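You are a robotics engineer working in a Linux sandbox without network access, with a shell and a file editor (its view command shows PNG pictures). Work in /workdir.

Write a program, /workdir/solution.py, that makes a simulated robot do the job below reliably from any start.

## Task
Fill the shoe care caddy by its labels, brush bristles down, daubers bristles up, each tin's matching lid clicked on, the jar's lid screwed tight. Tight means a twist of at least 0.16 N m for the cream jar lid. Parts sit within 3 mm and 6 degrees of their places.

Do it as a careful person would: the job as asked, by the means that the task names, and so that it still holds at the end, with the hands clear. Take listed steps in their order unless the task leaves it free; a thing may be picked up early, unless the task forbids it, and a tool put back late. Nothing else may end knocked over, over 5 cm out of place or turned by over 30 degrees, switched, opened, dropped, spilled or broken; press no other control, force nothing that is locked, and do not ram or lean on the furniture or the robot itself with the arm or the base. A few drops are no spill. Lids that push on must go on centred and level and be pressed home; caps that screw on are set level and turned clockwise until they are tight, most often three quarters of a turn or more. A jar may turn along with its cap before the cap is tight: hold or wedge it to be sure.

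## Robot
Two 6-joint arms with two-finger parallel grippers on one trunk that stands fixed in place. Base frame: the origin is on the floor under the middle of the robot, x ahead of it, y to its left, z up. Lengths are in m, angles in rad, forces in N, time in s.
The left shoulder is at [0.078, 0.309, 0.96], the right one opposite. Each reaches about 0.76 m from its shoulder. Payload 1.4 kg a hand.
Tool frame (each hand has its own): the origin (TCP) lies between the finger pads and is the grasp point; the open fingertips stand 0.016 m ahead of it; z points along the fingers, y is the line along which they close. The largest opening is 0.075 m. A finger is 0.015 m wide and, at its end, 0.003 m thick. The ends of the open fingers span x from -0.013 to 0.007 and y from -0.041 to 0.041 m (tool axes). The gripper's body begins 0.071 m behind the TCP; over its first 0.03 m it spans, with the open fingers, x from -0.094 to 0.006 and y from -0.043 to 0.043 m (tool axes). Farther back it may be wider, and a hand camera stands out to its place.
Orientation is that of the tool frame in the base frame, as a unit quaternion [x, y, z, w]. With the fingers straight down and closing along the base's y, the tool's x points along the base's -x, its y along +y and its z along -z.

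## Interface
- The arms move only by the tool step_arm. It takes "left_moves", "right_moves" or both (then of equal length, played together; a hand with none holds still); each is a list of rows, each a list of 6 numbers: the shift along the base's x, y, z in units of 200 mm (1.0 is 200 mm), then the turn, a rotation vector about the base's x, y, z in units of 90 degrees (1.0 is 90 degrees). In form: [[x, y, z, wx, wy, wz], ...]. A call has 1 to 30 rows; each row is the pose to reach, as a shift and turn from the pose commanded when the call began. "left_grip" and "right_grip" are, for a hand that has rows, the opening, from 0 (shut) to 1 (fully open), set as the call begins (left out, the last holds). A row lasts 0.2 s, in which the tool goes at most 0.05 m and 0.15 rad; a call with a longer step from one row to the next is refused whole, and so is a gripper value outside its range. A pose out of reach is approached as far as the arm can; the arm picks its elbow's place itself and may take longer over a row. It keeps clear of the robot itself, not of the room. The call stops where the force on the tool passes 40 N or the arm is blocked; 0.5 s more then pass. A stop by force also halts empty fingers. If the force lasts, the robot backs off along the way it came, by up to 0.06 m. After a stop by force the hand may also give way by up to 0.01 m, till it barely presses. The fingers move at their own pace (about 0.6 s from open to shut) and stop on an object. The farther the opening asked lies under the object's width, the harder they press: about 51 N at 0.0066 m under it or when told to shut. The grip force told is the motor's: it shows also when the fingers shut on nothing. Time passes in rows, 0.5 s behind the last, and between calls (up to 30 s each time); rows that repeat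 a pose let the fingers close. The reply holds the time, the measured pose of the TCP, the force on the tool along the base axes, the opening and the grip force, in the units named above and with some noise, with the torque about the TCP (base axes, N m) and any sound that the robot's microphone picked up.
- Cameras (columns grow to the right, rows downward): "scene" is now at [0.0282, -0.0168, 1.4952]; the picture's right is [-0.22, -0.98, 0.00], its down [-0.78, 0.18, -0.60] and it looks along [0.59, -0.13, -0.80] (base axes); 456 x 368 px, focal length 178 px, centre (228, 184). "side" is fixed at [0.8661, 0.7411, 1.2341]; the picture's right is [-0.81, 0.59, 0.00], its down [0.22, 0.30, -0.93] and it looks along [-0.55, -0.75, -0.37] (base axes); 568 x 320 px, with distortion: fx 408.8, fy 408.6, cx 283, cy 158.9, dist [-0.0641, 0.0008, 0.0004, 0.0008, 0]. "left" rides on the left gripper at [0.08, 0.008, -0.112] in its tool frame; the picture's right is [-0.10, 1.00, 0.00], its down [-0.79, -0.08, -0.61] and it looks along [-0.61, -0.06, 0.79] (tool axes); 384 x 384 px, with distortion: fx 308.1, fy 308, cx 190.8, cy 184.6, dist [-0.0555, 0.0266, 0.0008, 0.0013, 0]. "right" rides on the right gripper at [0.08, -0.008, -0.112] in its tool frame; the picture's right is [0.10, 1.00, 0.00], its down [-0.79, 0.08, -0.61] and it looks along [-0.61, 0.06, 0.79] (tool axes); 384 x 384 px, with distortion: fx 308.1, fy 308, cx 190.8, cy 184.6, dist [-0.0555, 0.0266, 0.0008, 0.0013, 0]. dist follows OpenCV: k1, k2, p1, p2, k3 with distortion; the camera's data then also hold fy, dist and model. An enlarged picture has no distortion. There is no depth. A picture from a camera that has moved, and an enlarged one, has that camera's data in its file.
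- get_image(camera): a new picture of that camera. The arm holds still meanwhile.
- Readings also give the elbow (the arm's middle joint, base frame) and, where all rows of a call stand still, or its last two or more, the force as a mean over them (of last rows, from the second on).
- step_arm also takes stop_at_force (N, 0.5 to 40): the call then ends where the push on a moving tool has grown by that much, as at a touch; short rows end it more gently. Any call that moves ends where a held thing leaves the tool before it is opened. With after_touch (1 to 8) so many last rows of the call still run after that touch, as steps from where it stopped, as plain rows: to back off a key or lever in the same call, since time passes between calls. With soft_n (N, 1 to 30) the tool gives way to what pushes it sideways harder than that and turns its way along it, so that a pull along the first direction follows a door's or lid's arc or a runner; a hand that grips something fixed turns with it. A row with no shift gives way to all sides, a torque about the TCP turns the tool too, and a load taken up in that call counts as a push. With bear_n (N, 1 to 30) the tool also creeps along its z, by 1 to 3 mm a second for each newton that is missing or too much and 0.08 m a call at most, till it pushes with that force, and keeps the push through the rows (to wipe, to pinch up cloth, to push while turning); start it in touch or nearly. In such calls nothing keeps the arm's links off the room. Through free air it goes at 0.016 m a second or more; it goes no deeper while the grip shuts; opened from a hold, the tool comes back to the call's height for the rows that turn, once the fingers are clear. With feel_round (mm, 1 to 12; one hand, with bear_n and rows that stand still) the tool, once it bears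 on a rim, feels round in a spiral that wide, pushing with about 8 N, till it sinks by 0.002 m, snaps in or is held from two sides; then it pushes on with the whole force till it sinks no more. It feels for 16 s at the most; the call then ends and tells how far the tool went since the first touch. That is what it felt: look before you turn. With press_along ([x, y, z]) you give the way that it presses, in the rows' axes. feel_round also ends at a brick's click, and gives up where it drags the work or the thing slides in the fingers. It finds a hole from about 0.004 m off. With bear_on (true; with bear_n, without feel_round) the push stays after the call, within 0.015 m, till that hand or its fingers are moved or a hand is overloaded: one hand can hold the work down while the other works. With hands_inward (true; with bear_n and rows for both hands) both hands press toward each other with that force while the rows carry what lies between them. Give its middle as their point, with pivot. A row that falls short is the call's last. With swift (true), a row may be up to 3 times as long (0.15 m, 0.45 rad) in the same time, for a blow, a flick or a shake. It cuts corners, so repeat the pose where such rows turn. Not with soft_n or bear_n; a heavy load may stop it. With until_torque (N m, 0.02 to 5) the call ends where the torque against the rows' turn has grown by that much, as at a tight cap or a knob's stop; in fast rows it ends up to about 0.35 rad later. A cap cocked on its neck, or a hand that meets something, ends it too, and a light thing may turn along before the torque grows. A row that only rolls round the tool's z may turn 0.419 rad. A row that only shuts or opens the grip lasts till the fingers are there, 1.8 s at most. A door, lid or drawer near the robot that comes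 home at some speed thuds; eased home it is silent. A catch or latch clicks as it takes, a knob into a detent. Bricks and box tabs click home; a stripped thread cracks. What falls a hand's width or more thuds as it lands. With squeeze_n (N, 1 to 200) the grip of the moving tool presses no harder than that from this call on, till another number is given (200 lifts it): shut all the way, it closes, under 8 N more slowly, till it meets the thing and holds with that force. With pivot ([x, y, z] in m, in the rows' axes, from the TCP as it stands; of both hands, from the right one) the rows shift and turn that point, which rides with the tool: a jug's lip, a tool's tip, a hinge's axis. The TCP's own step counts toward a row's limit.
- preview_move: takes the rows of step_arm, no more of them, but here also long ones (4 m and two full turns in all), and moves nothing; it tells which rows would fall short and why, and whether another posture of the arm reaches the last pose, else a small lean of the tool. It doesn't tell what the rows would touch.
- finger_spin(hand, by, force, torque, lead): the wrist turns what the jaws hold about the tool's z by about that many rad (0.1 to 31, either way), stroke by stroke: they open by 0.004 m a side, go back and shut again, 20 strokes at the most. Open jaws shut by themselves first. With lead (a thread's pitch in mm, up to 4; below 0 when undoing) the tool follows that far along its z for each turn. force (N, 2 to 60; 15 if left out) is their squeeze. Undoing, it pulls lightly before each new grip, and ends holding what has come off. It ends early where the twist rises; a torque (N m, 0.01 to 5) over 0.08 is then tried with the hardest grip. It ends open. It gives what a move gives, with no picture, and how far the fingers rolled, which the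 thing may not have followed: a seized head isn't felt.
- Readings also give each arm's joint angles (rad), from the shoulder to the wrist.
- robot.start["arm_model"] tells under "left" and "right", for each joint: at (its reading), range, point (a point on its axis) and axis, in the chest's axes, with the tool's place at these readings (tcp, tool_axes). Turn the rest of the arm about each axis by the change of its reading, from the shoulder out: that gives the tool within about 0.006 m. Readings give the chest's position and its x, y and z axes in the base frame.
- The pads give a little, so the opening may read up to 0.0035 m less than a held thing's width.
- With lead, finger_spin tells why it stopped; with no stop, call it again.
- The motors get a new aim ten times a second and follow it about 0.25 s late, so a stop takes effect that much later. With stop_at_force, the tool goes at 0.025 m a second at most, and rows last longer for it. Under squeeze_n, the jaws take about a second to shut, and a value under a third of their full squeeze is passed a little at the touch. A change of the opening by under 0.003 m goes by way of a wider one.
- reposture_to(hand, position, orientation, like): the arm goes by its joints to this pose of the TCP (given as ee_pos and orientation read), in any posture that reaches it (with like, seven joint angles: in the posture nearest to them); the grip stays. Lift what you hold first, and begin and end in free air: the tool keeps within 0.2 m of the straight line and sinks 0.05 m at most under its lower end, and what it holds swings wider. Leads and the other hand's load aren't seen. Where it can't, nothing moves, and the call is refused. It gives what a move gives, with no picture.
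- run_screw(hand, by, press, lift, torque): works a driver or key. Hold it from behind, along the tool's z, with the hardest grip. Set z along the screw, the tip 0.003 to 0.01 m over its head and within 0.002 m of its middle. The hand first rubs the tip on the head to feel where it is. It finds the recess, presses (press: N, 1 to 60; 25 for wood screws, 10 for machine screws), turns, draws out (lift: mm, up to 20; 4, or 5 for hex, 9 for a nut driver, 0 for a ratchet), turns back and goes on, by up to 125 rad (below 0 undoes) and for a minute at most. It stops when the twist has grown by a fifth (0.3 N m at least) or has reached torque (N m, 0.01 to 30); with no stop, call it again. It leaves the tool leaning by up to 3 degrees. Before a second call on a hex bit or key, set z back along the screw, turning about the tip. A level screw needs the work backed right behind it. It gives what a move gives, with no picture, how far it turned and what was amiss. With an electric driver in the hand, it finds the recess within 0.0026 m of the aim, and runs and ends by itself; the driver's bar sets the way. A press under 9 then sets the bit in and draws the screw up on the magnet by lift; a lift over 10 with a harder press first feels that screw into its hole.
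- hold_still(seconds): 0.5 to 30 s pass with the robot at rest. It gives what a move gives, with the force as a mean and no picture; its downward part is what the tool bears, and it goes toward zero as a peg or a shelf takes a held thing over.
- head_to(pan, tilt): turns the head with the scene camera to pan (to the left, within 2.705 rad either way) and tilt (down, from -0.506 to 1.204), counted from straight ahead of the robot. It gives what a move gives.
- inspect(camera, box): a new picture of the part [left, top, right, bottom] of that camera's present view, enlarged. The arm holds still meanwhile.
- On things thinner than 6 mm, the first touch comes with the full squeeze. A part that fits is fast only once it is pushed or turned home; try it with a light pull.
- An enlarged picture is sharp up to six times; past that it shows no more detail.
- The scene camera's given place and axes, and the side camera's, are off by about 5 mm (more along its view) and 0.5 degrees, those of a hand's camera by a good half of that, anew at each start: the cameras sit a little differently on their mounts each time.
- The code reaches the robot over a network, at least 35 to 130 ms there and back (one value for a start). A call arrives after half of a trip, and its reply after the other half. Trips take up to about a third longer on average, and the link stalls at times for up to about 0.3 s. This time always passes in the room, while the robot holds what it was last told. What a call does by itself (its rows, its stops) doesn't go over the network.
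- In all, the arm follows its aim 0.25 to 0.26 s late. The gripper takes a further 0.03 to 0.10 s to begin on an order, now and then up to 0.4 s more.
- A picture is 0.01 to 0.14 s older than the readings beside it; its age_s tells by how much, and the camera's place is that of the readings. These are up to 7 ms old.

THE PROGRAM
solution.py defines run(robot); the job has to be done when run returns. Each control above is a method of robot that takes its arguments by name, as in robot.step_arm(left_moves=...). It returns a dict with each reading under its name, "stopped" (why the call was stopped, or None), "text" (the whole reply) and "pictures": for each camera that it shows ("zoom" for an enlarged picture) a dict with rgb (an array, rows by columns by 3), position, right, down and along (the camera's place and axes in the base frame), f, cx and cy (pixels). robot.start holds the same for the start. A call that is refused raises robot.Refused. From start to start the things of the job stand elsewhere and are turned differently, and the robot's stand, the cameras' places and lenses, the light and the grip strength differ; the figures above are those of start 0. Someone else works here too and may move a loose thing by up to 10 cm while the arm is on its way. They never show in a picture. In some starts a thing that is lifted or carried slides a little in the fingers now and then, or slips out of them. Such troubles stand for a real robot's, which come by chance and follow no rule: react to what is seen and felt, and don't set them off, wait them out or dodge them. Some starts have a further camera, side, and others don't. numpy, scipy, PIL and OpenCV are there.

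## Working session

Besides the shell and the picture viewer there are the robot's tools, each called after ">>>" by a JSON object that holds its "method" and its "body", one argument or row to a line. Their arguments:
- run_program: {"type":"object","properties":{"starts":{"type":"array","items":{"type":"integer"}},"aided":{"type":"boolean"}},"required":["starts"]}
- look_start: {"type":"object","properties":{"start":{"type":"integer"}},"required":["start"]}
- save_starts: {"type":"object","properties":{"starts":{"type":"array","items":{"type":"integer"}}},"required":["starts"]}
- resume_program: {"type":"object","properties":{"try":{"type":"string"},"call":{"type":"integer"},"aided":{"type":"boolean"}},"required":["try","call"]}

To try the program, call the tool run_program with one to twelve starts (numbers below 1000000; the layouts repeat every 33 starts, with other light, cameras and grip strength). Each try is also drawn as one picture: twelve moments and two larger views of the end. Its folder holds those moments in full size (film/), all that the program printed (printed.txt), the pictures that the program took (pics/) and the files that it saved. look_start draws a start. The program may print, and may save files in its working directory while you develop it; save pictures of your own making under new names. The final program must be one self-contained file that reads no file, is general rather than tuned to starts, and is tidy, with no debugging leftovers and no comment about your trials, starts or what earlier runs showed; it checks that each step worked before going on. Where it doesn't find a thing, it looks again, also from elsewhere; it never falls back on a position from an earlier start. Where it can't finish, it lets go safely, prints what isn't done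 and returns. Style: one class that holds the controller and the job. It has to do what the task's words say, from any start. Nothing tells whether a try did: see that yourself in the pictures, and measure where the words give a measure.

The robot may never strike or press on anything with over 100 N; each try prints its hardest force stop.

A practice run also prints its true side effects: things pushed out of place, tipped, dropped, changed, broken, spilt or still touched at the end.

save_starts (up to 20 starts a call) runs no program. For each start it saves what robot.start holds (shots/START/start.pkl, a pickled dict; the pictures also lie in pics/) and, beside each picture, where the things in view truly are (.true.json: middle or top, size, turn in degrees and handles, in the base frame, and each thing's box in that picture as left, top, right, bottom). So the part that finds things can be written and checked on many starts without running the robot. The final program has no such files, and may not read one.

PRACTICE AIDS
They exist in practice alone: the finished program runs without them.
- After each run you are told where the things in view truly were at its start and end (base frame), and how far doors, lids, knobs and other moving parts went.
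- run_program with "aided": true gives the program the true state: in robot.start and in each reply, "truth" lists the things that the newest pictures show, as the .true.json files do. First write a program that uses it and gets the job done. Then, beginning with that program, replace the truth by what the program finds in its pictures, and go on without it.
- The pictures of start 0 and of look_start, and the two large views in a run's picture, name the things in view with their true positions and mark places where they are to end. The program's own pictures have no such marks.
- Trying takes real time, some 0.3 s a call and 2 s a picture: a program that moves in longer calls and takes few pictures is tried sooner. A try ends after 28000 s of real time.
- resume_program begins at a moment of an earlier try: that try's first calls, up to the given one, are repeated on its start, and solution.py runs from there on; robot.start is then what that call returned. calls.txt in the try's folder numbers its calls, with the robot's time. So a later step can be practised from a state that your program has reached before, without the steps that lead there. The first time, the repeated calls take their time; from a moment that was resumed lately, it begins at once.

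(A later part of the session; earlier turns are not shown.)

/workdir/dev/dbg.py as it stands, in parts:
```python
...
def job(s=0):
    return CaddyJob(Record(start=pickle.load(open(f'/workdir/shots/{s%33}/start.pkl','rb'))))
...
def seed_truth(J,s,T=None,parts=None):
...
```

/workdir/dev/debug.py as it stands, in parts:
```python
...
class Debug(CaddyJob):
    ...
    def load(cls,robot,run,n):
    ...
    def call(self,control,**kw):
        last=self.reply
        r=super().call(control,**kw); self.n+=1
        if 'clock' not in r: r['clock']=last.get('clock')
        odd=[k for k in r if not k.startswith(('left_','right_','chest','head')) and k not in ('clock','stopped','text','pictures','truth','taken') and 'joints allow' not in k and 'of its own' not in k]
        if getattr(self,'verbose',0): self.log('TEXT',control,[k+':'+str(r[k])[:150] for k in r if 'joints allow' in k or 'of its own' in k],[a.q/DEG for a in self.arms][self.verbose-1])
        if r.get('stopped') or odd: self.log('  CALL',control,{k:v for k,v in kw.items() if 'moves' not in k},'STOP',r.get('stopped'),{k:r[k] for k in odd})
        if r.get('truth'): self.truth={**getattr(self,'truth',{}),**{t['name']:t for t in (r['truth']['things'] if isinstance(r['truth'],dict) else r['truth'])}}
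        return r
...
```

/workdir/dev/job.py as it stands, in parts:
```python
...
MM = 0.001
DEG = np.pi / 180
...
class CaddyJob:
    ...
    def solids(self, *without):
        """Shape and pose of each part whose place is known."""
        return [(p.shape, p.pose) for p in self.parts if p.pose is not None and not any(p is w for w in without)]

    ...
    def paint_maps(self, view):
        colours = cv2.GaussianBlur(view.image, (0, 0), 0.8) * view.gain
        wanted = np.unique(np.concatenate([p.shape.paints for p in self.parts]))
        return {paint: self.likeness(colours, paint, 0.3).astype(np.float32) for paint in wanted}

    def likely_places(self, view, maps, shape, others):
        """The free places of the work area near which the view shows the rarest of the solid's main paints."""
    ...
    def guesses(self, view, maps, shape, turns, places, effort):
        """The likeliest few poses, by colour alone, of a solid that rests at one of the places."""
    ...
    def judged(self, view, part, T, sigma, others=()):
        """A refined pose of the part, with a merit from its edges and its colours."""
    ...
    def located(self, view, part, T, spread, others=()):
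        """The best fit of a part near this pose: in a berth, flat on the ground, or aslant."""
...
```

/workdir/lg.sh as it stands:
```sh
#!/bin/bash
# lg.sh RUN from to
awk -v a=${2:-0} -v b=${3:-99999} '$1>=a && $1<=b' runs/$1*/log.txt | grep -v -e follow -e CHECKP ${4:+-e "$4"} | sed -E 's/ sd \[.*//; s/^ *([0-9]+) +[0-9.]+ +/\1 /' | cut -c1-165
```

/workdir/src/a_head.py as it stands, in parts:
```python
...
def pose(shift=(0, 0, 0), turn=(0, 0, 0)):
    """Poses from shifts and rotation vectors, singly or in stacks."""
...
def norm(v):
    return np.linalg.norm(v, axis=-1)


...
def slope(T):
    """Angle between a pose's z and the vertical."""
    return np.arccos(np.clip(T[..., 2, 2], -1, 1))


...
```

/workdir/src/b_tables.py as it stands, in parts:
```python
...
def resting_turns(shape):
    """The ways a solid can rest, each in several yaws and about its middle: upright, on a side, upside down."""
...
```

```bash
cd /workdir && sed -i "s/'joints allow' not in k and 'of its own' not in k\]/'joints allow' not in k and 'of its own' not in k and 'so far' not in k]/" dev/debug.py && sed -i "s/grep -v -e follow/grep -v -e 'STOP None {.hardest' -e follow/" lg.sh && ./lg.sh 040_start47 563 1105 ' cal ' | cut -c1-150 | head -42; awk '$1>=541 && $1<=580' runs/040_start47/kicks.txt | cut -c1-120
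```

```text
563 hold black dauber sup 0.64 n 106 change [-0.1 0.1 0.2 | 0.0 -0.0 -0.0] (69.5 -77.7 59.4 t0.6) true [ 70. -77. 109.] t2 y4.0 est-true [-0.2 -0.2 -0
563 settle 4.6 in 0 miss [3.2 -3.3 12.9 | -0.5 0.3 -1.0]
566 settle 0.9 in 3 miss [0.4 -0.3 2.6 | 0.2 0.7 0.2]
568 hold black dauber sup 0.61 n 109 change [0.1 0.1 0.1 | -0.1 0.6 0.1] (67.4 -73.6 49.0 t1.2) true [ 68. -74.  98.] t3 y4.0 est-true [ 0.3 -0.1 -0. 
568 settle 2.6 in 0 miss [1.1 0.7 2.5 | 0.6 1.1 0.2]
578 settle 4.0 in 10 miss [-0.4 0.1 6.7 | -0.2 0.2 0.3]
580 hold black dauber sup 0.63 n 107 change [-0.1 0.2 -0.1 | -0.1 -0.4 0.2] (67.0 -74.5 55.2 t0.5) true [ 67. -74. 104.] t2 y4.0 est-true [-0.4 -0.2  
580 settle 3.1 in 0 miss [0.6 -0.1 8.7 | -0.3 -0.4 0.3]
590 settle 6.9 in 10 miss [2.2 -1.8 19.3 | 1.0 1.3 -0.6]
590 enter False [3.0 -2.4 23.8 | 1.0 1.3 -1.6] F [-3.4  2.9  1.1]
595 hold black dauber sup 0.64 n 106 change [0.0 0.1 -0.1 | 0.0 -0.2 -0.0] (67.2 -74.8 63.6 t0.6) true [ 67. -75. 113.] t2 y5.0 est-true [-0.2  0.5 -0
605 settle 3.2 in 10 miss [1.8 -2.4 8.3 | -0.4 -0.0 -0.2]
607 hold black dauber sup 0.61 n 109 change [0.2 0.1 0.0 | -0.1 0.7 0.1] (67.6 -77.0 54.1 t0.8) true [ 68. -77. 103.] t3 y5.0 est-true [ 0.3 -0.1  0.1
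607 settle 3.4 in 0 miss [-0.1 -1.6 7.6 | 0.1 0.8 -0.3]
617 settle 2.1 in 10 miss [1.2 -0.0 1.5 | 0.1 1.0 1.0]
619 hold black dauber sup 0.61 n 108 change [0.1 0.1 -0.3 | -0.0 0.1 0.0] (68.0 -76.5 48.4 t1.1) true [ 69. -77.  98.] t3 y6.0 est-true [-0.   0.5 -0.
619 settle 1.6 in 0 miss [0.4 -1.0 1.9 | 0.0 1.1 0.8]
629 settle 3.4 in 10 miss [2.9 -0.8 9.5 | -0.3 -0.5 0.3]
631 hold black dauber sup 0.64 n 107 change [-0.2 0.0 -0.1 | 0.0 -0.7 -0.1] (71.4 -75.3 55.9 t1.3) true [ 71. -75. 105.] t1 y6.0 est-true [-0.5  0.2 -
631 settle 5.1 in 0 miss [3.6 -0.0 9.4 | -0.7 -1.1 0.4]
641 settle 3.7 in 10 miss [2.8 -0.1 10.5 | -0.3 -0.6 0.1]
643 hold black dauber sup 0.63 n 107 change [0.0 0.0 0.2 | -0.0 0.3 0.0] (70.4 -75.7 56.7 t0.4) true [ 70. -76. 106.] t2 y7.0 est-true [ 0.2  0.4 -0.3
643 settle 3.7 in 0 miss [2.7 -0.3 10.2 | -0.2 -0.3 0.0]
653 settle 4.4 in 10 miss [3.7 -1.1 12.4 | -0.3 -0.7 0.2]
654 enter False [2.0 0.7 3.0 | 0.7 0.9 1.3] F [-1.1  1.1 -0.1]
659 hold black dauber sup 0.65 n 108 change [0.3 0.0 -0.2 | -0.0 0.4 0.0] (67.3 -74.3 63.3 t0.3) true [ 68. -74. 112.] t2 y5.0 est-true [-0.5 -0.2  0.
669 settle 4.3 in 10 miss [2.7 -2.6 12.0 | -0.7 0.3 -0.1]
671 hold black dauber sup 0.63 n 108 change [0.0 -0.0 0.0 | -0.0 0.0 0.0] (66.5 -76.5 58.5 t0.8) true [ 67. -76. 108.] t2 y5.0 est-true [-0.1  0.  -0.
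671 settle 4.3 in 0 miss [1.9 -3.1 12.0 | -0.7 0.4 -0.1]
681 settle 3.1 in 10 miss [2.2 -1.2 8.7 | 1.0 1.7 -0.7]
683 hold black dauber sup 0.62 n 108 change [0.0 0.0 -0.2 | 0.0 -0.1 -0.0] (66.3 -74.9 55.3 t1.8) true [ 68. -76. 104.] t4 y5.0 est-true [-0.3  0.4  0
683 settle 3.2 in 0 miss [1.6 -1.5 8.8 | 0.9 1.6 -0.7]
693 settle 2.7 in 10 miss [2.2 -1.3 7.7 | 0.1 0.8 0.3]
695 hold black dauber sup 0.62 n 109 change [0.1 -0.0 0.0 | -0.0 0.3 0.0] (66.6 -75.1 54.2 t1.0) true [ 68. -76. 103.] t3 y5.0 est-true [-0.5  0.7  0.
695 settle 2.8 in 0 miss [1.9 -1.8 7.7 | 0.2 1.0 0.2]
705 settle 2.9 in 10 miss [1.4 -2.2 8.1 | -0.6 -0.5 -0.1]
707 hold black dauber sup 0.62 n 108 change [-0.0 0.0 -0.1 | -0.0 -0.3 0.0] (66.8 -74.7 54.3 t1.0) true [ 66. -74. 103.] t1 y5.0 est-true [ 0.1 -0.1  
707 settle 2.8 in 0 miss [2.0 -1.4 7.8 | -0.6 -0.8 -0.1]
717 settle 7.1 in 10 miss [-1.7 0.9 6.0 | 0.2 0.7 -0.1]
717 enter False [-0.9 0.3 10.5 | 0.2 0.7 -0.9] F [-6.8  4.9 -0.9]
722 hold black dauber sup 0.63 n 109 change [0.0 0.0 0.0 | 0.0 0.3 -0.0] (65.1 -72.1 60.2 t0.6) true [ 66. -72. 109.] t3 y6.0 est-true [-0.4 -0.3  0.2
732 settle 12.9 in 10 miss [-5.9 3.9 -6.0 | 3.3 4.1 -2.4]
542 l J2 -0.28/-0.62 J3 0.00/-1.30 J4 -0.27/0.49 sag [ 0.49 -0.7   0.5 ]
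543 l J2 0.94/2.37 J3 0.00/-1.68 J4 0.25/1.07 J6 -0.15/-0.03 sag [ 0.58 -0.7   0.59]
544 l J2 -0.68/0.18 J3 0.00/-2.49 J4 0.37/2.10 J6 -0.28/-0.17 sag [ 0.66 -0.7   0.67]
545 l J2 0.29/2.29 J3 0.00/-3.54 J4 0.00/1.90 J6 -0.06/-0.01 sag [ 0.75 -0.7   0.83]
546 l J1 0.00/-0.10 J2 -0.37/0.23 J3 0.00/-4.36 J4 0.45/2.95 J6 0.06/0.10 sag [ 0.83 -0.7   0.83]
548 l J2 0.40/0.35 J4 0.00/0.44 J6 -0.25/-0.31 sag [ 0.82 -0.7   0.83]
549 l J3 0.00/-0.47 J4 -0.41/0.02 J6 0.12/0.13 sag [ 0.82 -0.7   0.83]
552 l J2 0.24/0.84 J3 0.00/-1.03 J4 -0.21/0.18 J6 0.47/0.51 sag [ 0.9  -0.7   0.83]
553 l J2 -0.16/0.06 J3 0.00/-1.14 J4 0.44/1.21 sag [ 0.95 -0.7   0.83]
554 l J2 0.31/1.65 J3 0.00/-3.18 J4 0.06/2.07 J6 0.06/0.14 sag [ 1.04 -0.7   0.83]
555 l J2 0.12/1.43 J3 0.00/-3.66 J4 0.24/2.49 J6 0.12/0.14 sag [ 1.12 -0.7   0.83]
556 l J2 0.37/1.99 J3 0.00/-5.10 J4 0.21/2.98 J6 -0.16/-0.14 sag [ 1.21 -0.7   0.83]
557 l J2 0.76/3.25 J3 0.00/-5.79 J4 0.49/3.39 J6 -0.06/-0.03 sag [ 1.29 -0.7   0.83]
558 l J2 0.25/1.37 J3 0.00/-1.83 J4 0.53/2.97 J6 0.25/0.36 sag [ 1.37 -0.7   0.83]
560 l J2 0.97/0.73 J3 0.00/-2.16 J4 -0.19/1.00 J6 -0.44/-0.43 sag [ 1.32 -0.7   0.83]
561 l J2 1.19/2.49 J3 0.00/-4.69 J4 0.47/3.34 J5 -0.17/-0.72 sag [ 1.4  -0.7   0.83]
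564 l J2 1.01/4.10 J3 0.00/-5.92 J4 0.38/3.98 J5 0.00/-0.08 J6 -0.48/-0.37 sag [ 0.9  -0.7   0.83]
566 l J2 0.21/1.02 J3 0.00/-2.29 J4 0.52/2.16 J6 0.11/0.23 sag [ 0.99 -0.7   0.83]
569 l J2 0.19/0.32 J3 0.00/-0.89 J4 0.00/0.64 J5 -0.13/-0.57 J6 0.31/0.26 sag [ 1.02 -0.7   0.83]
570 l J2 0.27/0.77 J3 0.00/-2.37 J4 -0.15/0.99 J6 -0.86/-0.94 sag [ 1.1  -0.7   0.83]
571 l J2 0.58/1.97 J3 0.00/-3.85 J4 0.58/3.16 sag [ 1.19 -0.7   0.83]
573 l J2 0.92/0.58 J3 0.00/-0.40 J4 0.00/0.48 J6 0.42/0.50 sag [ 1.11 -0.7   0.83]
574 l J2 0.52/0.52 J3 0.00/-1.92 J4 -0.22/0.74 J6 0.13/0.17 sag [ 1.11 -0.7   0.83]
575 l J2 0.85/2.27 J3 0.00/-4.50 J4 0.54/3.45 J6 -0.22/-0.28 sag [ 1.19 -0.7   0.83]
576 l J2 0.62/1.37 J3 0.00/-4.71 J4 0.30/3.03 J6 0.23/0.19 sag [ 1.27 -0.7   0.83]
578 l J2 0.85/0.24 J3 0.00/-0.22 J4 0.20/0.80 J6 0.38/0.38 sag [ 1.19 -0.7   0.83]
```

```bash
cd /workdir && grep -e 'follow left' -e 'STOP stopped' runs/040_start47/log.txt | awk '$1<545' | sed -E 's/^ *([0-9]+) +[0-9.]+ +/\1 /; s/CALL step_arm.*STOP//' | cut -c1-130 | tail -48; grep -m1 'STOP stopped' runs/040_start47/log.txt | cut -c1-600;  awk '$1>400 && $1<530' runs/040_start47/log.txt | grep -m1 'STOP stopped' | cut -c1-700
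```

```text
10 follow left True dq [ 0.1  0.   0.3 -0.3 -0.5  0.3]
12 follow left True dq [ 0.   0.1 -0.   0.1 -0.4 -0.3]
14 follow left True dq [ 0.1  0.1 -0.2 -0.1  0.1  0.4]
16 follow left True dq [ 0.   0.1 -0.2  0.2  0.1 -0. ]
20 follow left True dq [ 0.1 -0.3  0.4 -0.2  0.1  0. ]
60  stopped in row 9 (right hand): the arm was blocked (forearm on something outside); the commanded pose is now the measured one 
66 follow left True dq [ 0.1 -0.2  0.  -0.1  0.1  0.1]
74 follow left True dq [-0.  -0.3  1.4 -0.9 -0.2  0. ]
93 follow left True dq [ 0.   0.2 -0.7  0.3  0.3 -0.2]
131 follow left True dq [ 0.2  0.2 -0.1  0.3 -0.1  0.1]
141 follow left True dq [ 0.1  0.7 -0.6  0.6 -0.  -0.1]
167 follow left True dq [ 0.  -0.2 -0.4  0.7  0.  -0.4]
202 follow left True dq [ 0.4 -0.5 -0.2  0.4  0.4 -0.3]
205 follow left True dq [ 0.1  0.3 -0.7  0.6 -0.   0. ]
206 follow left True dq [-0.  -0.6  0.3  0.4  0.2  0.2]
210 follow left True dq [ 0.1  0.3 -1.3  0.7  0.1 -0.4]
213 follow left True dq [ 0.1  0.7 -0.6  0.3 -0.  -0. ]
214 follow left True dq [ 0.5 -0.3 -0.1  0.6 -0.   0.5]
218 follow left True dq [ 0.2 -0.9  1.3 -0.8  0.1 -0.1]
219 follow left False dq [  0.    1.7   8.9 -10.8   0.    0. ]
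220 follow left True dq [-0.1 -0.3  0.4 -0.  -0.   0. ]
224 follow left True dq [ 0.3  0.2 -0.7  0.1  0.   0.1]
235 follow left True dq [ 0.   0.1  0.2 -0.2 -0.7 -0.2]
256 follow left True dq [-0.1 -1.3  2.  -1.5  0.  -0.1]
258 follow left True dq [-0.   0.3 -0.1  0.2  0.5  0.1]
262  stopped in row 9 (right hand): the arm was blocked (forearm on something outside); the commanded pose is now the measured one
268  stopped in row 7 (right hand): the arm was blocked (forearm on something outside); the commanded pose is now the measured one
321 follow left True dq [-0.1  1.4 -2.9  1.4 -0.7 -0.3]
332 follow left True dq [ 0.4 -0.7  0.2  1.9  0.7  0.2]
354 follow left True dq [-0.   0.3  1.  -0.3  0.4 -0.1]
396 follow left True dq [ 0.   1.  -0.5  0.4  0.7  0.3]
403 follow left True dq [ 0.1  0.9 -0.8  0.9 -0.1 -0.1]
416 follow left True dq [-0.2  0.4  0.6  0.   0.1 -0.1]
470  stopped in row 3 (right hand): the arm was blocked; the commanded pose is now the measured one {'hardest press of base, trunk
472  stopped in row 6 (right hand): the arm was blocked; the commanded pose is now the measured one {'hardest press of base, trunk
474  stopped in row 7 (right hand): the arm was blocked; the commanded pose is now the measured one {'hardest press of base, trunk
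476  stopped in row 6 (right hand): the arm was blocked; the commanded pose is now the measured one {'hardest press of base, trunk
478  stopped in row 6 (right hand): the arm was blocked; the commanded pose is now the measured one {'hardest press of base, trunk
480  stopped in row 6 (right hand): the arm was blocked; the commanded pose is now the measured one {'hardest press of base, trunk
495  stopped in row 1 (right hand): the arm was blocked; the commanded pose is now the measured one {'hardest press of base, trunk
497  stopped in row 6 (right hand): the arm was blocked; the commanded pose is now the measured one {'hardest press of base, trunk
499  stopped in row 6 (right hand): the arm was blocked; the commanded pose is now the measured one {'hardest press of base, trunk
501  stopped in row 7 (right hand): the arm was blocked; the commanded pose is now the measured one {'hardest press of base, trunk
503  stopped in row 6 (right hand): the arm was blocked; the commanded pose is now the measured one {'hardest press of base, trunk
505  stopped in row 6 (right hand): the arm was blocked; the commanded pose is now the measured one {'hardest press of base, trunk
507  stopped in row 6 (right hand): the arm was blocked; the commanded pose is now the measured one {'hardest press of base, trunk
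528 follow left True dq [-0.  -0.8 -0.1  1.   0.1 -0.7]
538 follow left True dq [ 0.1  0.2 -0.9  1.1  0.   0.5]
  60  171.5   CALL step_arm {'right_grip': np.float64(0.7587011461567829)} STOP stopped in row 9 (right hand): the arm was blocked (forearm on something outside); the commanded pose is now the measured one {'the right forearm leant on something, up to 67 N': '', 'hardest press of base, trunk or arm so far': '66 N', 'stops so far': 1, 'stopped in row 9 (right hand)': 'the arm was blocked (forearm on something outside); the commanded pose is now the measured one'}
 470  940.5   CALL step_arm {} STOP stopped in row 3 (right hand): the arm was blocked; the commanded pose is now the measured one {'hardest press of base, trunk or arm so far': '66 N', 'stops so far': 4, 'stopped in row 3 (right hand)': 'the arm was blocked; the commanded pose is now the measured one'}
```

```bash
cd /workdir && ./lg.sh 040_start47 440 523 | grep -e press -e SCREW -e grip | cut -c1-135 | head -60; cat runs/040_start47/printed.txt | tail -5
```

```text
448 press ask 8 a15 F [6.  3.  5.7] Mz 0.06 [0.9 0.1 2.8 | -0.2 -0.2 0.2]
449 press ask 8 a30 F [6.6 1.9 6.1] Mz 0.09 [1.2 -0.0 2.7 | -0.1 -0.2 0.1]
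450 press ask 8 a45 F [5.9 2.8 5.9] Mz 0.06 [1.5 0.4 2.4 | -0.1 -0.4 0.2]
451 press ask 8 a60 F [5.9 2.8 6. ] Mz 0.07 [1.6 0.3 2.3 | 0.0 -0.2 0.2]
452 press ask 8 a75 F [ 0.4 -0.4  5.1] Mz 0.11 [0.9 -0.3 1.5 | -0.2 -0.1 0.2]
453 press ask 8 a90 F [-5.9 -2.4  3.8] Mz 0.09 [0.8 -0.6 1.2 | -0.1 -0.1 0.1]
454 press ask 8 a105 F [-6.2 -3.6  7.1] Mz 0.07 [0.6 -0.7 0.2 | -0.3 0.4 0.2]
455 press ask 8 a120 F [-3.5 -1.6  7.4] Mz 0.07 [0.8 -0.5 -0.0 | -0.2 0.4 0.4]
456 press ask 8 a135 F [-6.4 -4.2  6.7] Mz 0.06 [0.5 -0.3 -0.4 | -0.2 0.3 0.1]
457 press ask 8 a150 F [-7.4 -4.4  6.5] Mz 0.1 [0.0 -0.4 -0.7 | -0.3 0.5 0.2]
459 grip 67.1 -> 67.0 0.2
463 grip 0.0 -> 45.0 58.7
464 press ask 14 a0 F [-4.9 -1.6 10. ] Mz -0.06 [-0.8 -0.8 -1.8 | -0.6 0.3 0.0]
465 press ask 24 a0 F [ 3.8  1.6 18.9] Mz -0.02 [-0.9 -1.0 -2.9 | -0.6 0.4 -0.1]
466 press ask 31 a15 F [ 2.8  0.5 25.2] Mz 0.11 [-3.4 -2.4 -6.1 | -0.9 0.6 -0.2]
467 press ask 34 a30 F [ 2.6  2.  28. ] Mz 0.05 [-4.0 -2.3 -7.1 | -0.6 0.5 -0.1]
468 press ask 35 a45 F [ 2.3  0.5 32.2] Mz 0.11 [-5.5 -2.5 -12.7 | -0.8 1.5 0.0]
469 press ask 33 a60 F [ 0.7 -0.2 29.4] Mz 0.11 [-5.6 -2.2 -11.8 | -0.4 0.9 0.3]
470 CALL step_arm {} STOP stopped in row 3 (right hand): the arm was blocked; the commanded pose is now the measured one {'hardest pres
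471 press ask 34 a75 F [-4.5 -1.9  0.6] Mz 0.07 [0.1 0.3 0.1 | -0.0 0.0 10.6]
472 CALL step_arm {} STOP stopped in row 6 (right hand): the arm was blocked; the commanded pose is now the measured one {'hardest pres
473 press ask 45 a90 F [-1.1 -1.5  2.1] Mz 0.07 [-0.0 0.3 0.1 | -0.1 0.5 10.2]
474 CALL step_arm {} STOP stopped in row 7 (right hand): the arm was blocked; the commanded pose is now the measured one {'hardest pres
475 press ask 45 a105 F [2.5 1.1 2.4] Mz 0.04 [0.0 0.7 0.0 | -0.0 0.1 7.0]
476 CALL step_arm {} STOP stopped in row 6 (right hand): the arm was blocked; the commanded pose is now the measured one {'hardest pres
477 press ask 45 a120 F [-0.1  0.   2.1] Mz -0.02 [0.2 0.6 -0.3 | -0.2 0.5 9.6]
478 CALL step_arm {} STOP stopped in row 6 (right hand): the arm was blocked; the commanded pose is now the measured one {'hardest pres
479 press ask 45 a135 F [2.1 0.3 2.5] Mz 0.06 [0.4 0.9 -0.3 | -0.2 0.6 12.2]
480 CALL step_arm {} STOP stopped in row 6 (right hand): the arm was blocked; the commanded pose is now the measured one {'hardest pres
481 press ask 45 a150 F [-0.4 -0.6  1.8] Mz 0.1 [0.6 1.2 -0.8 | -0.1 0.5 11.7]
483 grip 67.0 -> 67.0 0.0
489 grip 0.0 -> 44.9 58.3
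490 press ask 14 a0 F [-6.7 -2.9  9.5] Mz 0.06 [-0.9 -0.7 -2.7 | -0.3 0.1 -0.0]
491 press ask 24 a0 F [-1.7 -1.4 19.9] Mz 0.0 [-1.0 -1.2 -5.2 | -0.4 0.2 -0.0]
492 press ask 30 a15 F [ 2.6  0.7 24.7] Mz 0.12 [-2.8 -2.8 -7.6 | -0.6 0.4 -0.2]
493 press ask 33 a30 F [ 3.1  0.7 28.2] Mz 0.1 [-3.6 -2.2 -8.5 | -0.4 0.5 -0.1]
494 press ask 34 a45 F [-1.3  0.2 30.1] Mz 0.1 [-5.3 -2.9 -14.3 | -0.8 1.3 0.1]
495 CALL step_arm {} STOP stopped in row 1 (right hand): the arm was blocked; the commanded pose is now the measured one {'hardest pres
496 press ask 34 a60 F [0.3 0.5 2.3] Mz 0.02 [-0.4 -0.3 -1.2 | 0.1 -0.2 14.7]
497 CALL step_arm {} STOP stopped in row 6 (right hand): the arm was blocked; the commanded pose is now the measured one {'hardest pres
498 press ask 45 a75 F [-2.6 -1.3  1.9] Mz 0.05 [-0.4 -0.0 -0.9 | -0.1 -0.3 10.9]
499 CALL step_arm {} STOP stopped in row 6 (right hand): the arm was blocked; the commanded pose is now the measured one {'hardest pres
500 press ask 45 a90 F [-0.5 -0.4  2.9] Mz 0.08 [-1.0 0.7 -1.5 | -0.4 0.5 10.1]
501 CALL step_arm {} STOP stopped in row 7 (right hand): the arm was blocked; the commanded pose is now the measured one {'hardest pres
502 press ask 45 a105 F [1.3 1.  3. ] Mz -0.05 [-1.4 0.2 -1.6 | -0.4 0.5 9.4]
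503 CALL step_arm {} STOP stopped in row 6 (right hand): the arm was blocked; the commanded pose is now the measured one {'hardest pres
504 press ask 45 a120 F [ 1.6 -0.1  1.8] Mz 0.07 [-0.5 0.2 -1.6 | -0.3 0.7 13.5]
505 CALL step_arm {} STOP stopped in row 6 (right hand): the arm was blocked; the commanded pose is now the measured one {'hardest pres
506 press ask 45 a135 F [ 2.2 -0.4  1.9] Mz 0.06 [-0.3 0.2 -2.0 | -0.5 1.1 14.5]
507 CALL step_arm {} STOP stopped in row 6 (right hand): the arm was blocked; the commanded pose is now the measured one {'hardest pres
508 press ask 45 a150 F [1.6 0.9 2.2] Mz 0.08 [-0.6 0.6 -1.9 | -0.4 1.2 14.5]
510 grip 67.0 -> 67.0 0.2
513 grip 0.0 -> 44.6 57.6
514 press ask 14 a0 F [ 4.9  1.6 14.4] Mz -0.11 [-0.4 -0.8 -4.5 | -0.3 0.3 -0.2]
515 press ask 24 a0 F [-0.6 -0.3 22.4] Mz -0.01 [-0.8 -1.8 -6.8 | -0.5 0.3 -0.2]
516 press ask 29 a15 F [ 3.7  1.2 23.5] Mz 0.4 [-2.3 -3.4 -8.3 | -0.7 0.3 1.3]
517 press ask 32 a30 F [ 4.3 -0.2 26.6] Mz 0.44 [-3.1 -2.5 -9.1 | -0.6 0.2 2.1]
518 SCREW True drag 0.07 rel 360.0
520 grip 59.6 -> 59.7 0.1
Not done: brush, black dauber.
```

```bash
cd /workdir && for r in 040_start46 040_start51 040_start54; do echo == $r; ./lg.sh $r 0 2000 | grep -e 'press ask [2-4]' -e SCREW -e 'STOP stop' | awk '/STOP/{print prev; print; n=2; next} n>0{print; n--} /SCREW/{print prev; print} {prev=$0}' | cut -c1-135 | head -9; done; ./lg.sh 040_start46 255 270 | cut -c1-250
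```

```text
== 040_start46

265 CALL step_arm {'left_grip': 0.0} STOP stopped in row 1 (left hand): the force on the tool passed its limit at 40 N (the readings ar
447 press ask 24 a0 F [ 0.1  0.1 22. ] Mz 0.0 [-1.5 0.3 -2.0 | -0.0 0.5 0.2]
448 press ask 29 a15 F [-1.7 -1.3 24.7] Mz 0.08 [-2.4 -1.8 -3.7 | -0.5 0.6 0.2]
449 press ask 32 a30 F [-2.  -0.1 26.6] Mz 0.13 [-4.8 -2.9 -8.4 | -0.8 1.3 0.1]
450 CALL step_arm {} STOP stopped in row 5 (right hand): the arm was blocked; the commanded pose is now the measured one {'stops so far
451 press ask 34 a45 F [-0.5 -0.2  2.9] Mz 0.02 [-0.4 -0.0 1.6 | 0.0 -0.1 2.7]
451 press ask 34 a45 F [-0.5 -0.2  2.9] Mz 0.02 [-0.4 -0.0 1.6 | 0.0 -0.1 2.7]
452 CALL step_arm {} STOP stopped in row 6 (right hand): the arm was blocked; the commanded pose is now the measured one {'stops so far
== 040_start51
380 press ask 34 a75 F [-3.4 -1.7 32.1] Mz 0.36 [-3.7 -1.9 -9.2 | -0.4 1.6 1.5]
381 SCREW True drag 0.12 rel 359.0
== 040_start54

331 CALL step_arm {} STOP stopped in row 9 (left hand): the held thing left the tool; the commanded pose is now the measured one {'stop
473 press ask 24 a0 F [-0.7 -0.3 24.7] Mz 0.05 [-1.2 -1.8 -0.5 | -0.5 0.3 -0.2]
474 press ask 27 a15 F [ 1.  -1.3 26.1] Mz 0.12 [-3.3 -1.7 -1.9 | -0.5 0.1 -0.2]
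494 press ask 28 a75 F [-3.7 -2.6 29.8] Mz 0.36 [-3.6 -1.0 -10.9 | -0.8 0.7 1.4]
495 SCREW True drag 0.1 rel 360.0
258 found v41 red tin m 1.33 (39.5 232.3 -0.2 t1.8) true [ 40. 232.  14.] t0 y-42.0 est-true [-0.   0.4 -0.7]
258 PLAN suede block NONE 0.1s
258 PLAN red tin lH0.3@15 0.3s
260 cal left v42 sup 0.77 n 26 jump [0.0 -0.8 0.8 | -0.0 -0.3 -0.2]
260 located red tin merit 1.28 sup 0.58 n 174 [0.5 0.0 0.3 | 0.5 -1.9 -0.0] (40.1 232.3 0.2 t0.2)
264 settle 0.4 in 3 miss [0.3 -0.1 0.4 | -0.2 0.1 0.1]
265 CALL step_arm {'left_grip': 0.0} STOP stopped in row 1 (left hand): the force on the tool passed its limit at 40 N (the readings are from after the stop); the co
265 grip 0.0 -> 49.9 53.2
265 pick True
266 CALL step_arm {} STOP None {'stops so far': '1, the hardest at 40 N'}
267 CALL step_arm {} STOP None {'stops so far': '1, the hardest at 40 N'}
268 CALL step_arm {} STOP None {'stops so far': '1, the hardest at 40 N'}
269 CALL hold_still {'seconds': 0.6} STOP None {'stops so far': '1, the hardest at 40 N'}
270 cal left v43 sup 0.73 n 163 jump [-0.4 0.7 -1.0 | 0.1 0.1 -0.1]
270 hold red tin sup 0.60 n 150 change [-0.5 -0.2 -1.4 | 0.0 -0.7 -0.0] (-41.2 -34.2 27.2 t0.9) true [-41. -34.  41.] t1 y-131.0 est-true [-0.1 -0.4 -0.4]
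```

```bash
cd /workdir && grep -e RESULT -e 'FOUND!' -e NONE runs/040_start51/log.txt | grep -v suede | sed -E 's/^ *([0-9]+) +[0-9.]+ +/\1 /' | cut -c1-150 | head -32
```

```text
8 FOUND! v1 white dauber m 1.08 (-72.1 184.3 6.5 t85.4) true [-31. 197.  50.] t0 y10.0 est-true [  5.4   2.1 -39.6]
34 FOUND! v10 white dauber m 1.39 (-72.0 184.5 6.1 t84.9) true [-31. 197.  50.] t0 y10.0 est-true [  5.5   2.3 -39.5]
83 RESULT brush rH0.7@30 DONE calls 49 (63.8 82.4 10.2 t0.0) true [66. 84. 28.] t0 y90.0 est-true [-2.2 -1.6  0.7]
89 FOUND! v19 white dauber m 1.39 (-71.9 184.5 5.8 t84.5) true [-31. 197.  50.] t0 y10.0 est-true [  5.6   2.3 -39.5]
105 RESULT black tin lH0.1@0 FAILED calls 16 (-103.2 215.6 -0.1 t0.1) true [-103.  216.   14.] t0 y96.0 est-true [-0.2 -0.4 -0.7]
110 FOUND! v21 white dauber m 1.28 (-6.2 204.6 6.9 t86.0) true [-33. 154.  29.] t90 y163.0 est-true [ 11.1   4.3 -18.7]
144 RESULT brown tin lH0.1@10 DONE calls 34 (-36.5 37.0 10.3 t0.0) true [-36.  38.  24.] t0 y29.0 est-true [-0.5 -1.  -0.3]
172 RESULT brown lid rH0.1@5 DONE calls 22 (-36.5 37.0 25.5 t0.0) true [-37.  37.  33.] t0 y131.0 est-true [ 0.5 -0.  -0. ]
202 RESULT red tin lH0.3@15 DONE calls 25 (-36.5 -37.0 10.3 t0.0) true [-35. -36.  24.] t0 y123.0 est-true [-1.5 -1.  -0.3]
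244 RESULT red lid rH0.1@0 DONE calls 37 (-36.5 -37.0 25.5 t0.0) true [-37. -38.  33.] t0 y-34.0 est-true [ 0.5  1.  -0. ]
284 RESULT cream jar lH1.7@55 DONE calls 35 (-36.5 -111.0 10.3 t0.0) true [ -36. -112.   36.] t0 y-169.0 est-true [-0.5  1.   0.3]
314 RESULT jar lid lr1.4@0(-127,60,t0) moved calls 24 (-126.0 59.3 -0.2 t0.3) true [-126.   59.    8.] t0 y122.0 est-true [ 0.1  0.3 -0.2]
385 RESULT jar lid rH0.3@15 DONE calls 66 (-36.5 -111.0 49.8 t0.0) true [ -35. -111.   58.] t0 y167.0 est-true [-1.5  0.  -0.2]
427 RESULT black dauber rH0.2@35 DONE calls 37 (65.5 -73.8 10.0 t0.0) true [ 66. -74.  60.] t0 y-121.0 est-true [-0.5  0.2 -1. ]
433 PLAN white dauber NONE 0.1s
```

```bash
cd /workdir/dev && cat addover.py t21.py && python addover.py 040 && python t21.py 'white dauber:51'
```

```text
from dbg import *
import os
for d in sum([glob.glob(f'/workdir/runs/{a}_start*') for a in sys.argv[1:]],[]):
    s=int(d.split('start')[-1]); f=d+'/views/001.pkl'
    if os.path.exists(f):
        D=pickle.load(open(f,'rb'))
        if D['tag']=='overview': pickle.dump(D['view'],open(f'/workdir/dev/over/{s}.pkl','wb')); print(s,end=' ')
# t21.py part:s ... crops of the overview round the true part with the estimate drawn; prints the candidates
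from dbg import *
import os, multiprocessing as mp
os.chdir('/workdir/dev')
def one(a):
    name,s=a.split(':'); s=int(s)
    v=pickle.load(open(f'over/{s}.pkl','rb')); v.image=v.image.astype(np.float32); J=job(s); T=things(s)
    p=[p for p in J.parts if p.name==name][0]; seed_truth(J,s); true=p.pose; p.pose=None
    F=sorted(J.sightings(v,J.paint_maps(v),p,J.solids(),2),key=lambda f:-f.merit)
    tf=J.judged(v,p,true,[1.5,1.5,1,1,1,2],J.solids()); t=T[NAMES[name]]
    print(a,'true',(middle(p.shape,true)/MM).round(),t['tilt'],'merit at truth %.2f sup %.2f n %d'%(tf.merit,tf.support,tf.count),[('%.2f'%f.merit,(middle(p.shape,f.pose)/MM).round().tolist(),round(slope(f.pose)/DEG)) for f in F[:3]],flush=True)
    c=J.project(v,middle(p.shape,true)).astype(int); out=[]
    for P in (None,true,F[0].pose):
        pts=np.zeros((0,3))
        if P is not None: E=outline(p.shape,P,v.camera[:3,3]); pts=E.points[J.visible(v,E.points,[(p.shape,P)])]
        w=Record(**{**vars(v),'image':np.pad(v.image*v.gain*.9,((60,60),(60,60),(0,0)))[c[1]+15:c[1]+105,c[0]+15:c[0]+105],'centre':v.centre-c+45})
        out.append(draw(w,pts,3))
    return np.vstack(out)
with mp.Pool(2) as P: sheet(P.map(one,sys.argv[1:]),6)
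46 54 52 51 61 47 white dauber:51 true [-31. 197.  50.] 0 merit at truth 1.22 sup 0.56 n 106 [('1.04', [-26.0, 199.0, 10.0], 85), ('0.92', [-23.0, 200.0, 49.0], 0), ('0.87', [10.0, 190.0, 49.0], 0)]
```

View /workdir/v.png

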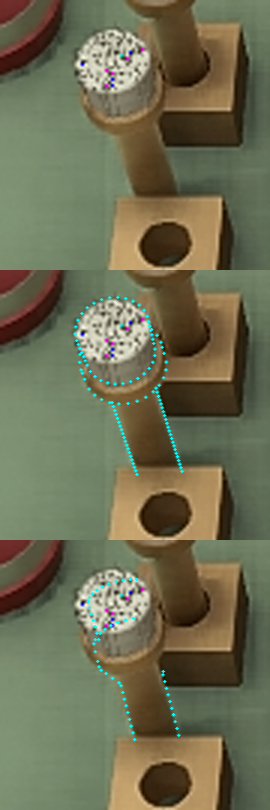

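```bash
cd /workdir/dev && cat > t27.py <<'E'
from dbg import *
name,s=sys.argv[1].split(':'); s=int(s)
v=pickle.load(open(f'over/{s}.pkl','rb')); v.image=v.image.astype(np.float32); J=job(s)
p=[p for p in J.parts if p.name==name][0]; seed_truth(J,s); true=p.pose; p.pose=None
maps=J.paint_maps(v); others=J.solids(); pl=J.likely_places(v,maps,p.shape,others)
print('true',(true[:3,3]/MM).round(),'nearest place',(norm(pl[:,:2]-true[:2,3]).min()/MM).round(1),len(pl))
for T in J.guesses(v,maps,p.shape,resting_turns(p.shape)[0],pl,2):
    f=J.judged(v,p,T,(4,4,1.5,3,3,8),others); g=J.located(v,p,f.pose,3,others)
    print((T[:3,3]/MM).round(),'->',(f.pose[:3,3]/MM).round(),'%.2f'%f.merit,round(slope(f.pose)/DEG),'->',(g.pose[:3,3]/MM).round(),'%.2f'%g.merit)
E
python t27.py 'white dauber:51'; cat t5.py
```

```text
true [-31. 197.   1.] nearest place 3.2 7938
[-46. 190.  25.] -> [-39. 194.  25.] 1.14 5 -> [-31. 197.  24.] 1.03
[-28. 196.   0.] -> [-22. 200.   0.] 0.92 1 -> [-23. 200.  -0.] 0.92
[  68. -416.  -11.] -> [  69. -414.  -11.] 0.36 2 -> [  68. -416.  -11.] 0.36
[  68. -326.    0.] -> [  68. -329.    0.] 0.39 2 -> [  66. -330.    0.] 0.36
[  44. -404.    0.] -> [  41. -411.    0.] 0.50 3 -> [  47. -417.  -11.] 0.50
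from dbg import *
import os
os.chdir('/workdir/dev')
S=[int(a) for a in sys.argv[1:]] or sorted(int(f.split('/')[-1][:-4]) for f in glob.glob('over/*.pkl'))
def one(s):
    v=pickle.load(open(f'over/{s}.pkl','rb')); v.image=v.image.astype(np.float32); J=job(s); T=things(s); t0=time.time(); found=[]; sg=J.sightings
    def rec(*a): r=sg(*a); found.extend(r); return r
    J.sightings=rec; J.find_parts(v,J.parts); line=''; errs=[]; low=[]; false=[]
    for p in J.parts:
        t=T[NAMES[p.name]]; c=np.array(t['centre'])-caddy_xy(s)
        F=[f for f in found if f.part is p]
        bad=[f.merit for f in F if norm(middle(p.shape,f.pose)-c)>.02]
        if p.pose is None: line+=f' MISSING {p.name}({max([f.merit for f in F]+[0]):.2f})'; continue
        m=[f.merit for f in F if f.pose is p.pose]; m=m[0] if m else -1
        e=(middle(p.shape,p.pose)-c)*1000; dt=slope(p.pose)/DEG-t['tilt']; errs.append([*e,dt])
        low.append((round(m,2),s,p.name)); false.append((round(max(bad+[0]),2),round(m,2),s,p.name))
        if norm(e)>4 or abs(dt)>7: line+=f' {p.name} e={e.round()} dt={dt:.0f} m={m:.2f};'
    if line or len(S)<5: print(s,'%.1fs'%(time.time()-t0),np.median(np.abs(errs),0),line,flush=True)
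    return low,false,overlay(J,v,1.3) if len(S)<5 else None
import multiprocessing as mp
with mp.Pool(2) as P: R=P.map(one,S)
f=lambda L:[' '.join(map(str,x)) for x in L]
print('lowest',f(sorted(sum([r[0] for r in R],[]))[:10])); print('false',f(sorted(sum([r[1] for r in R],[]))[::-1][:10]))
if len(S)<5: sheet([r[2] for r in R],1)
```

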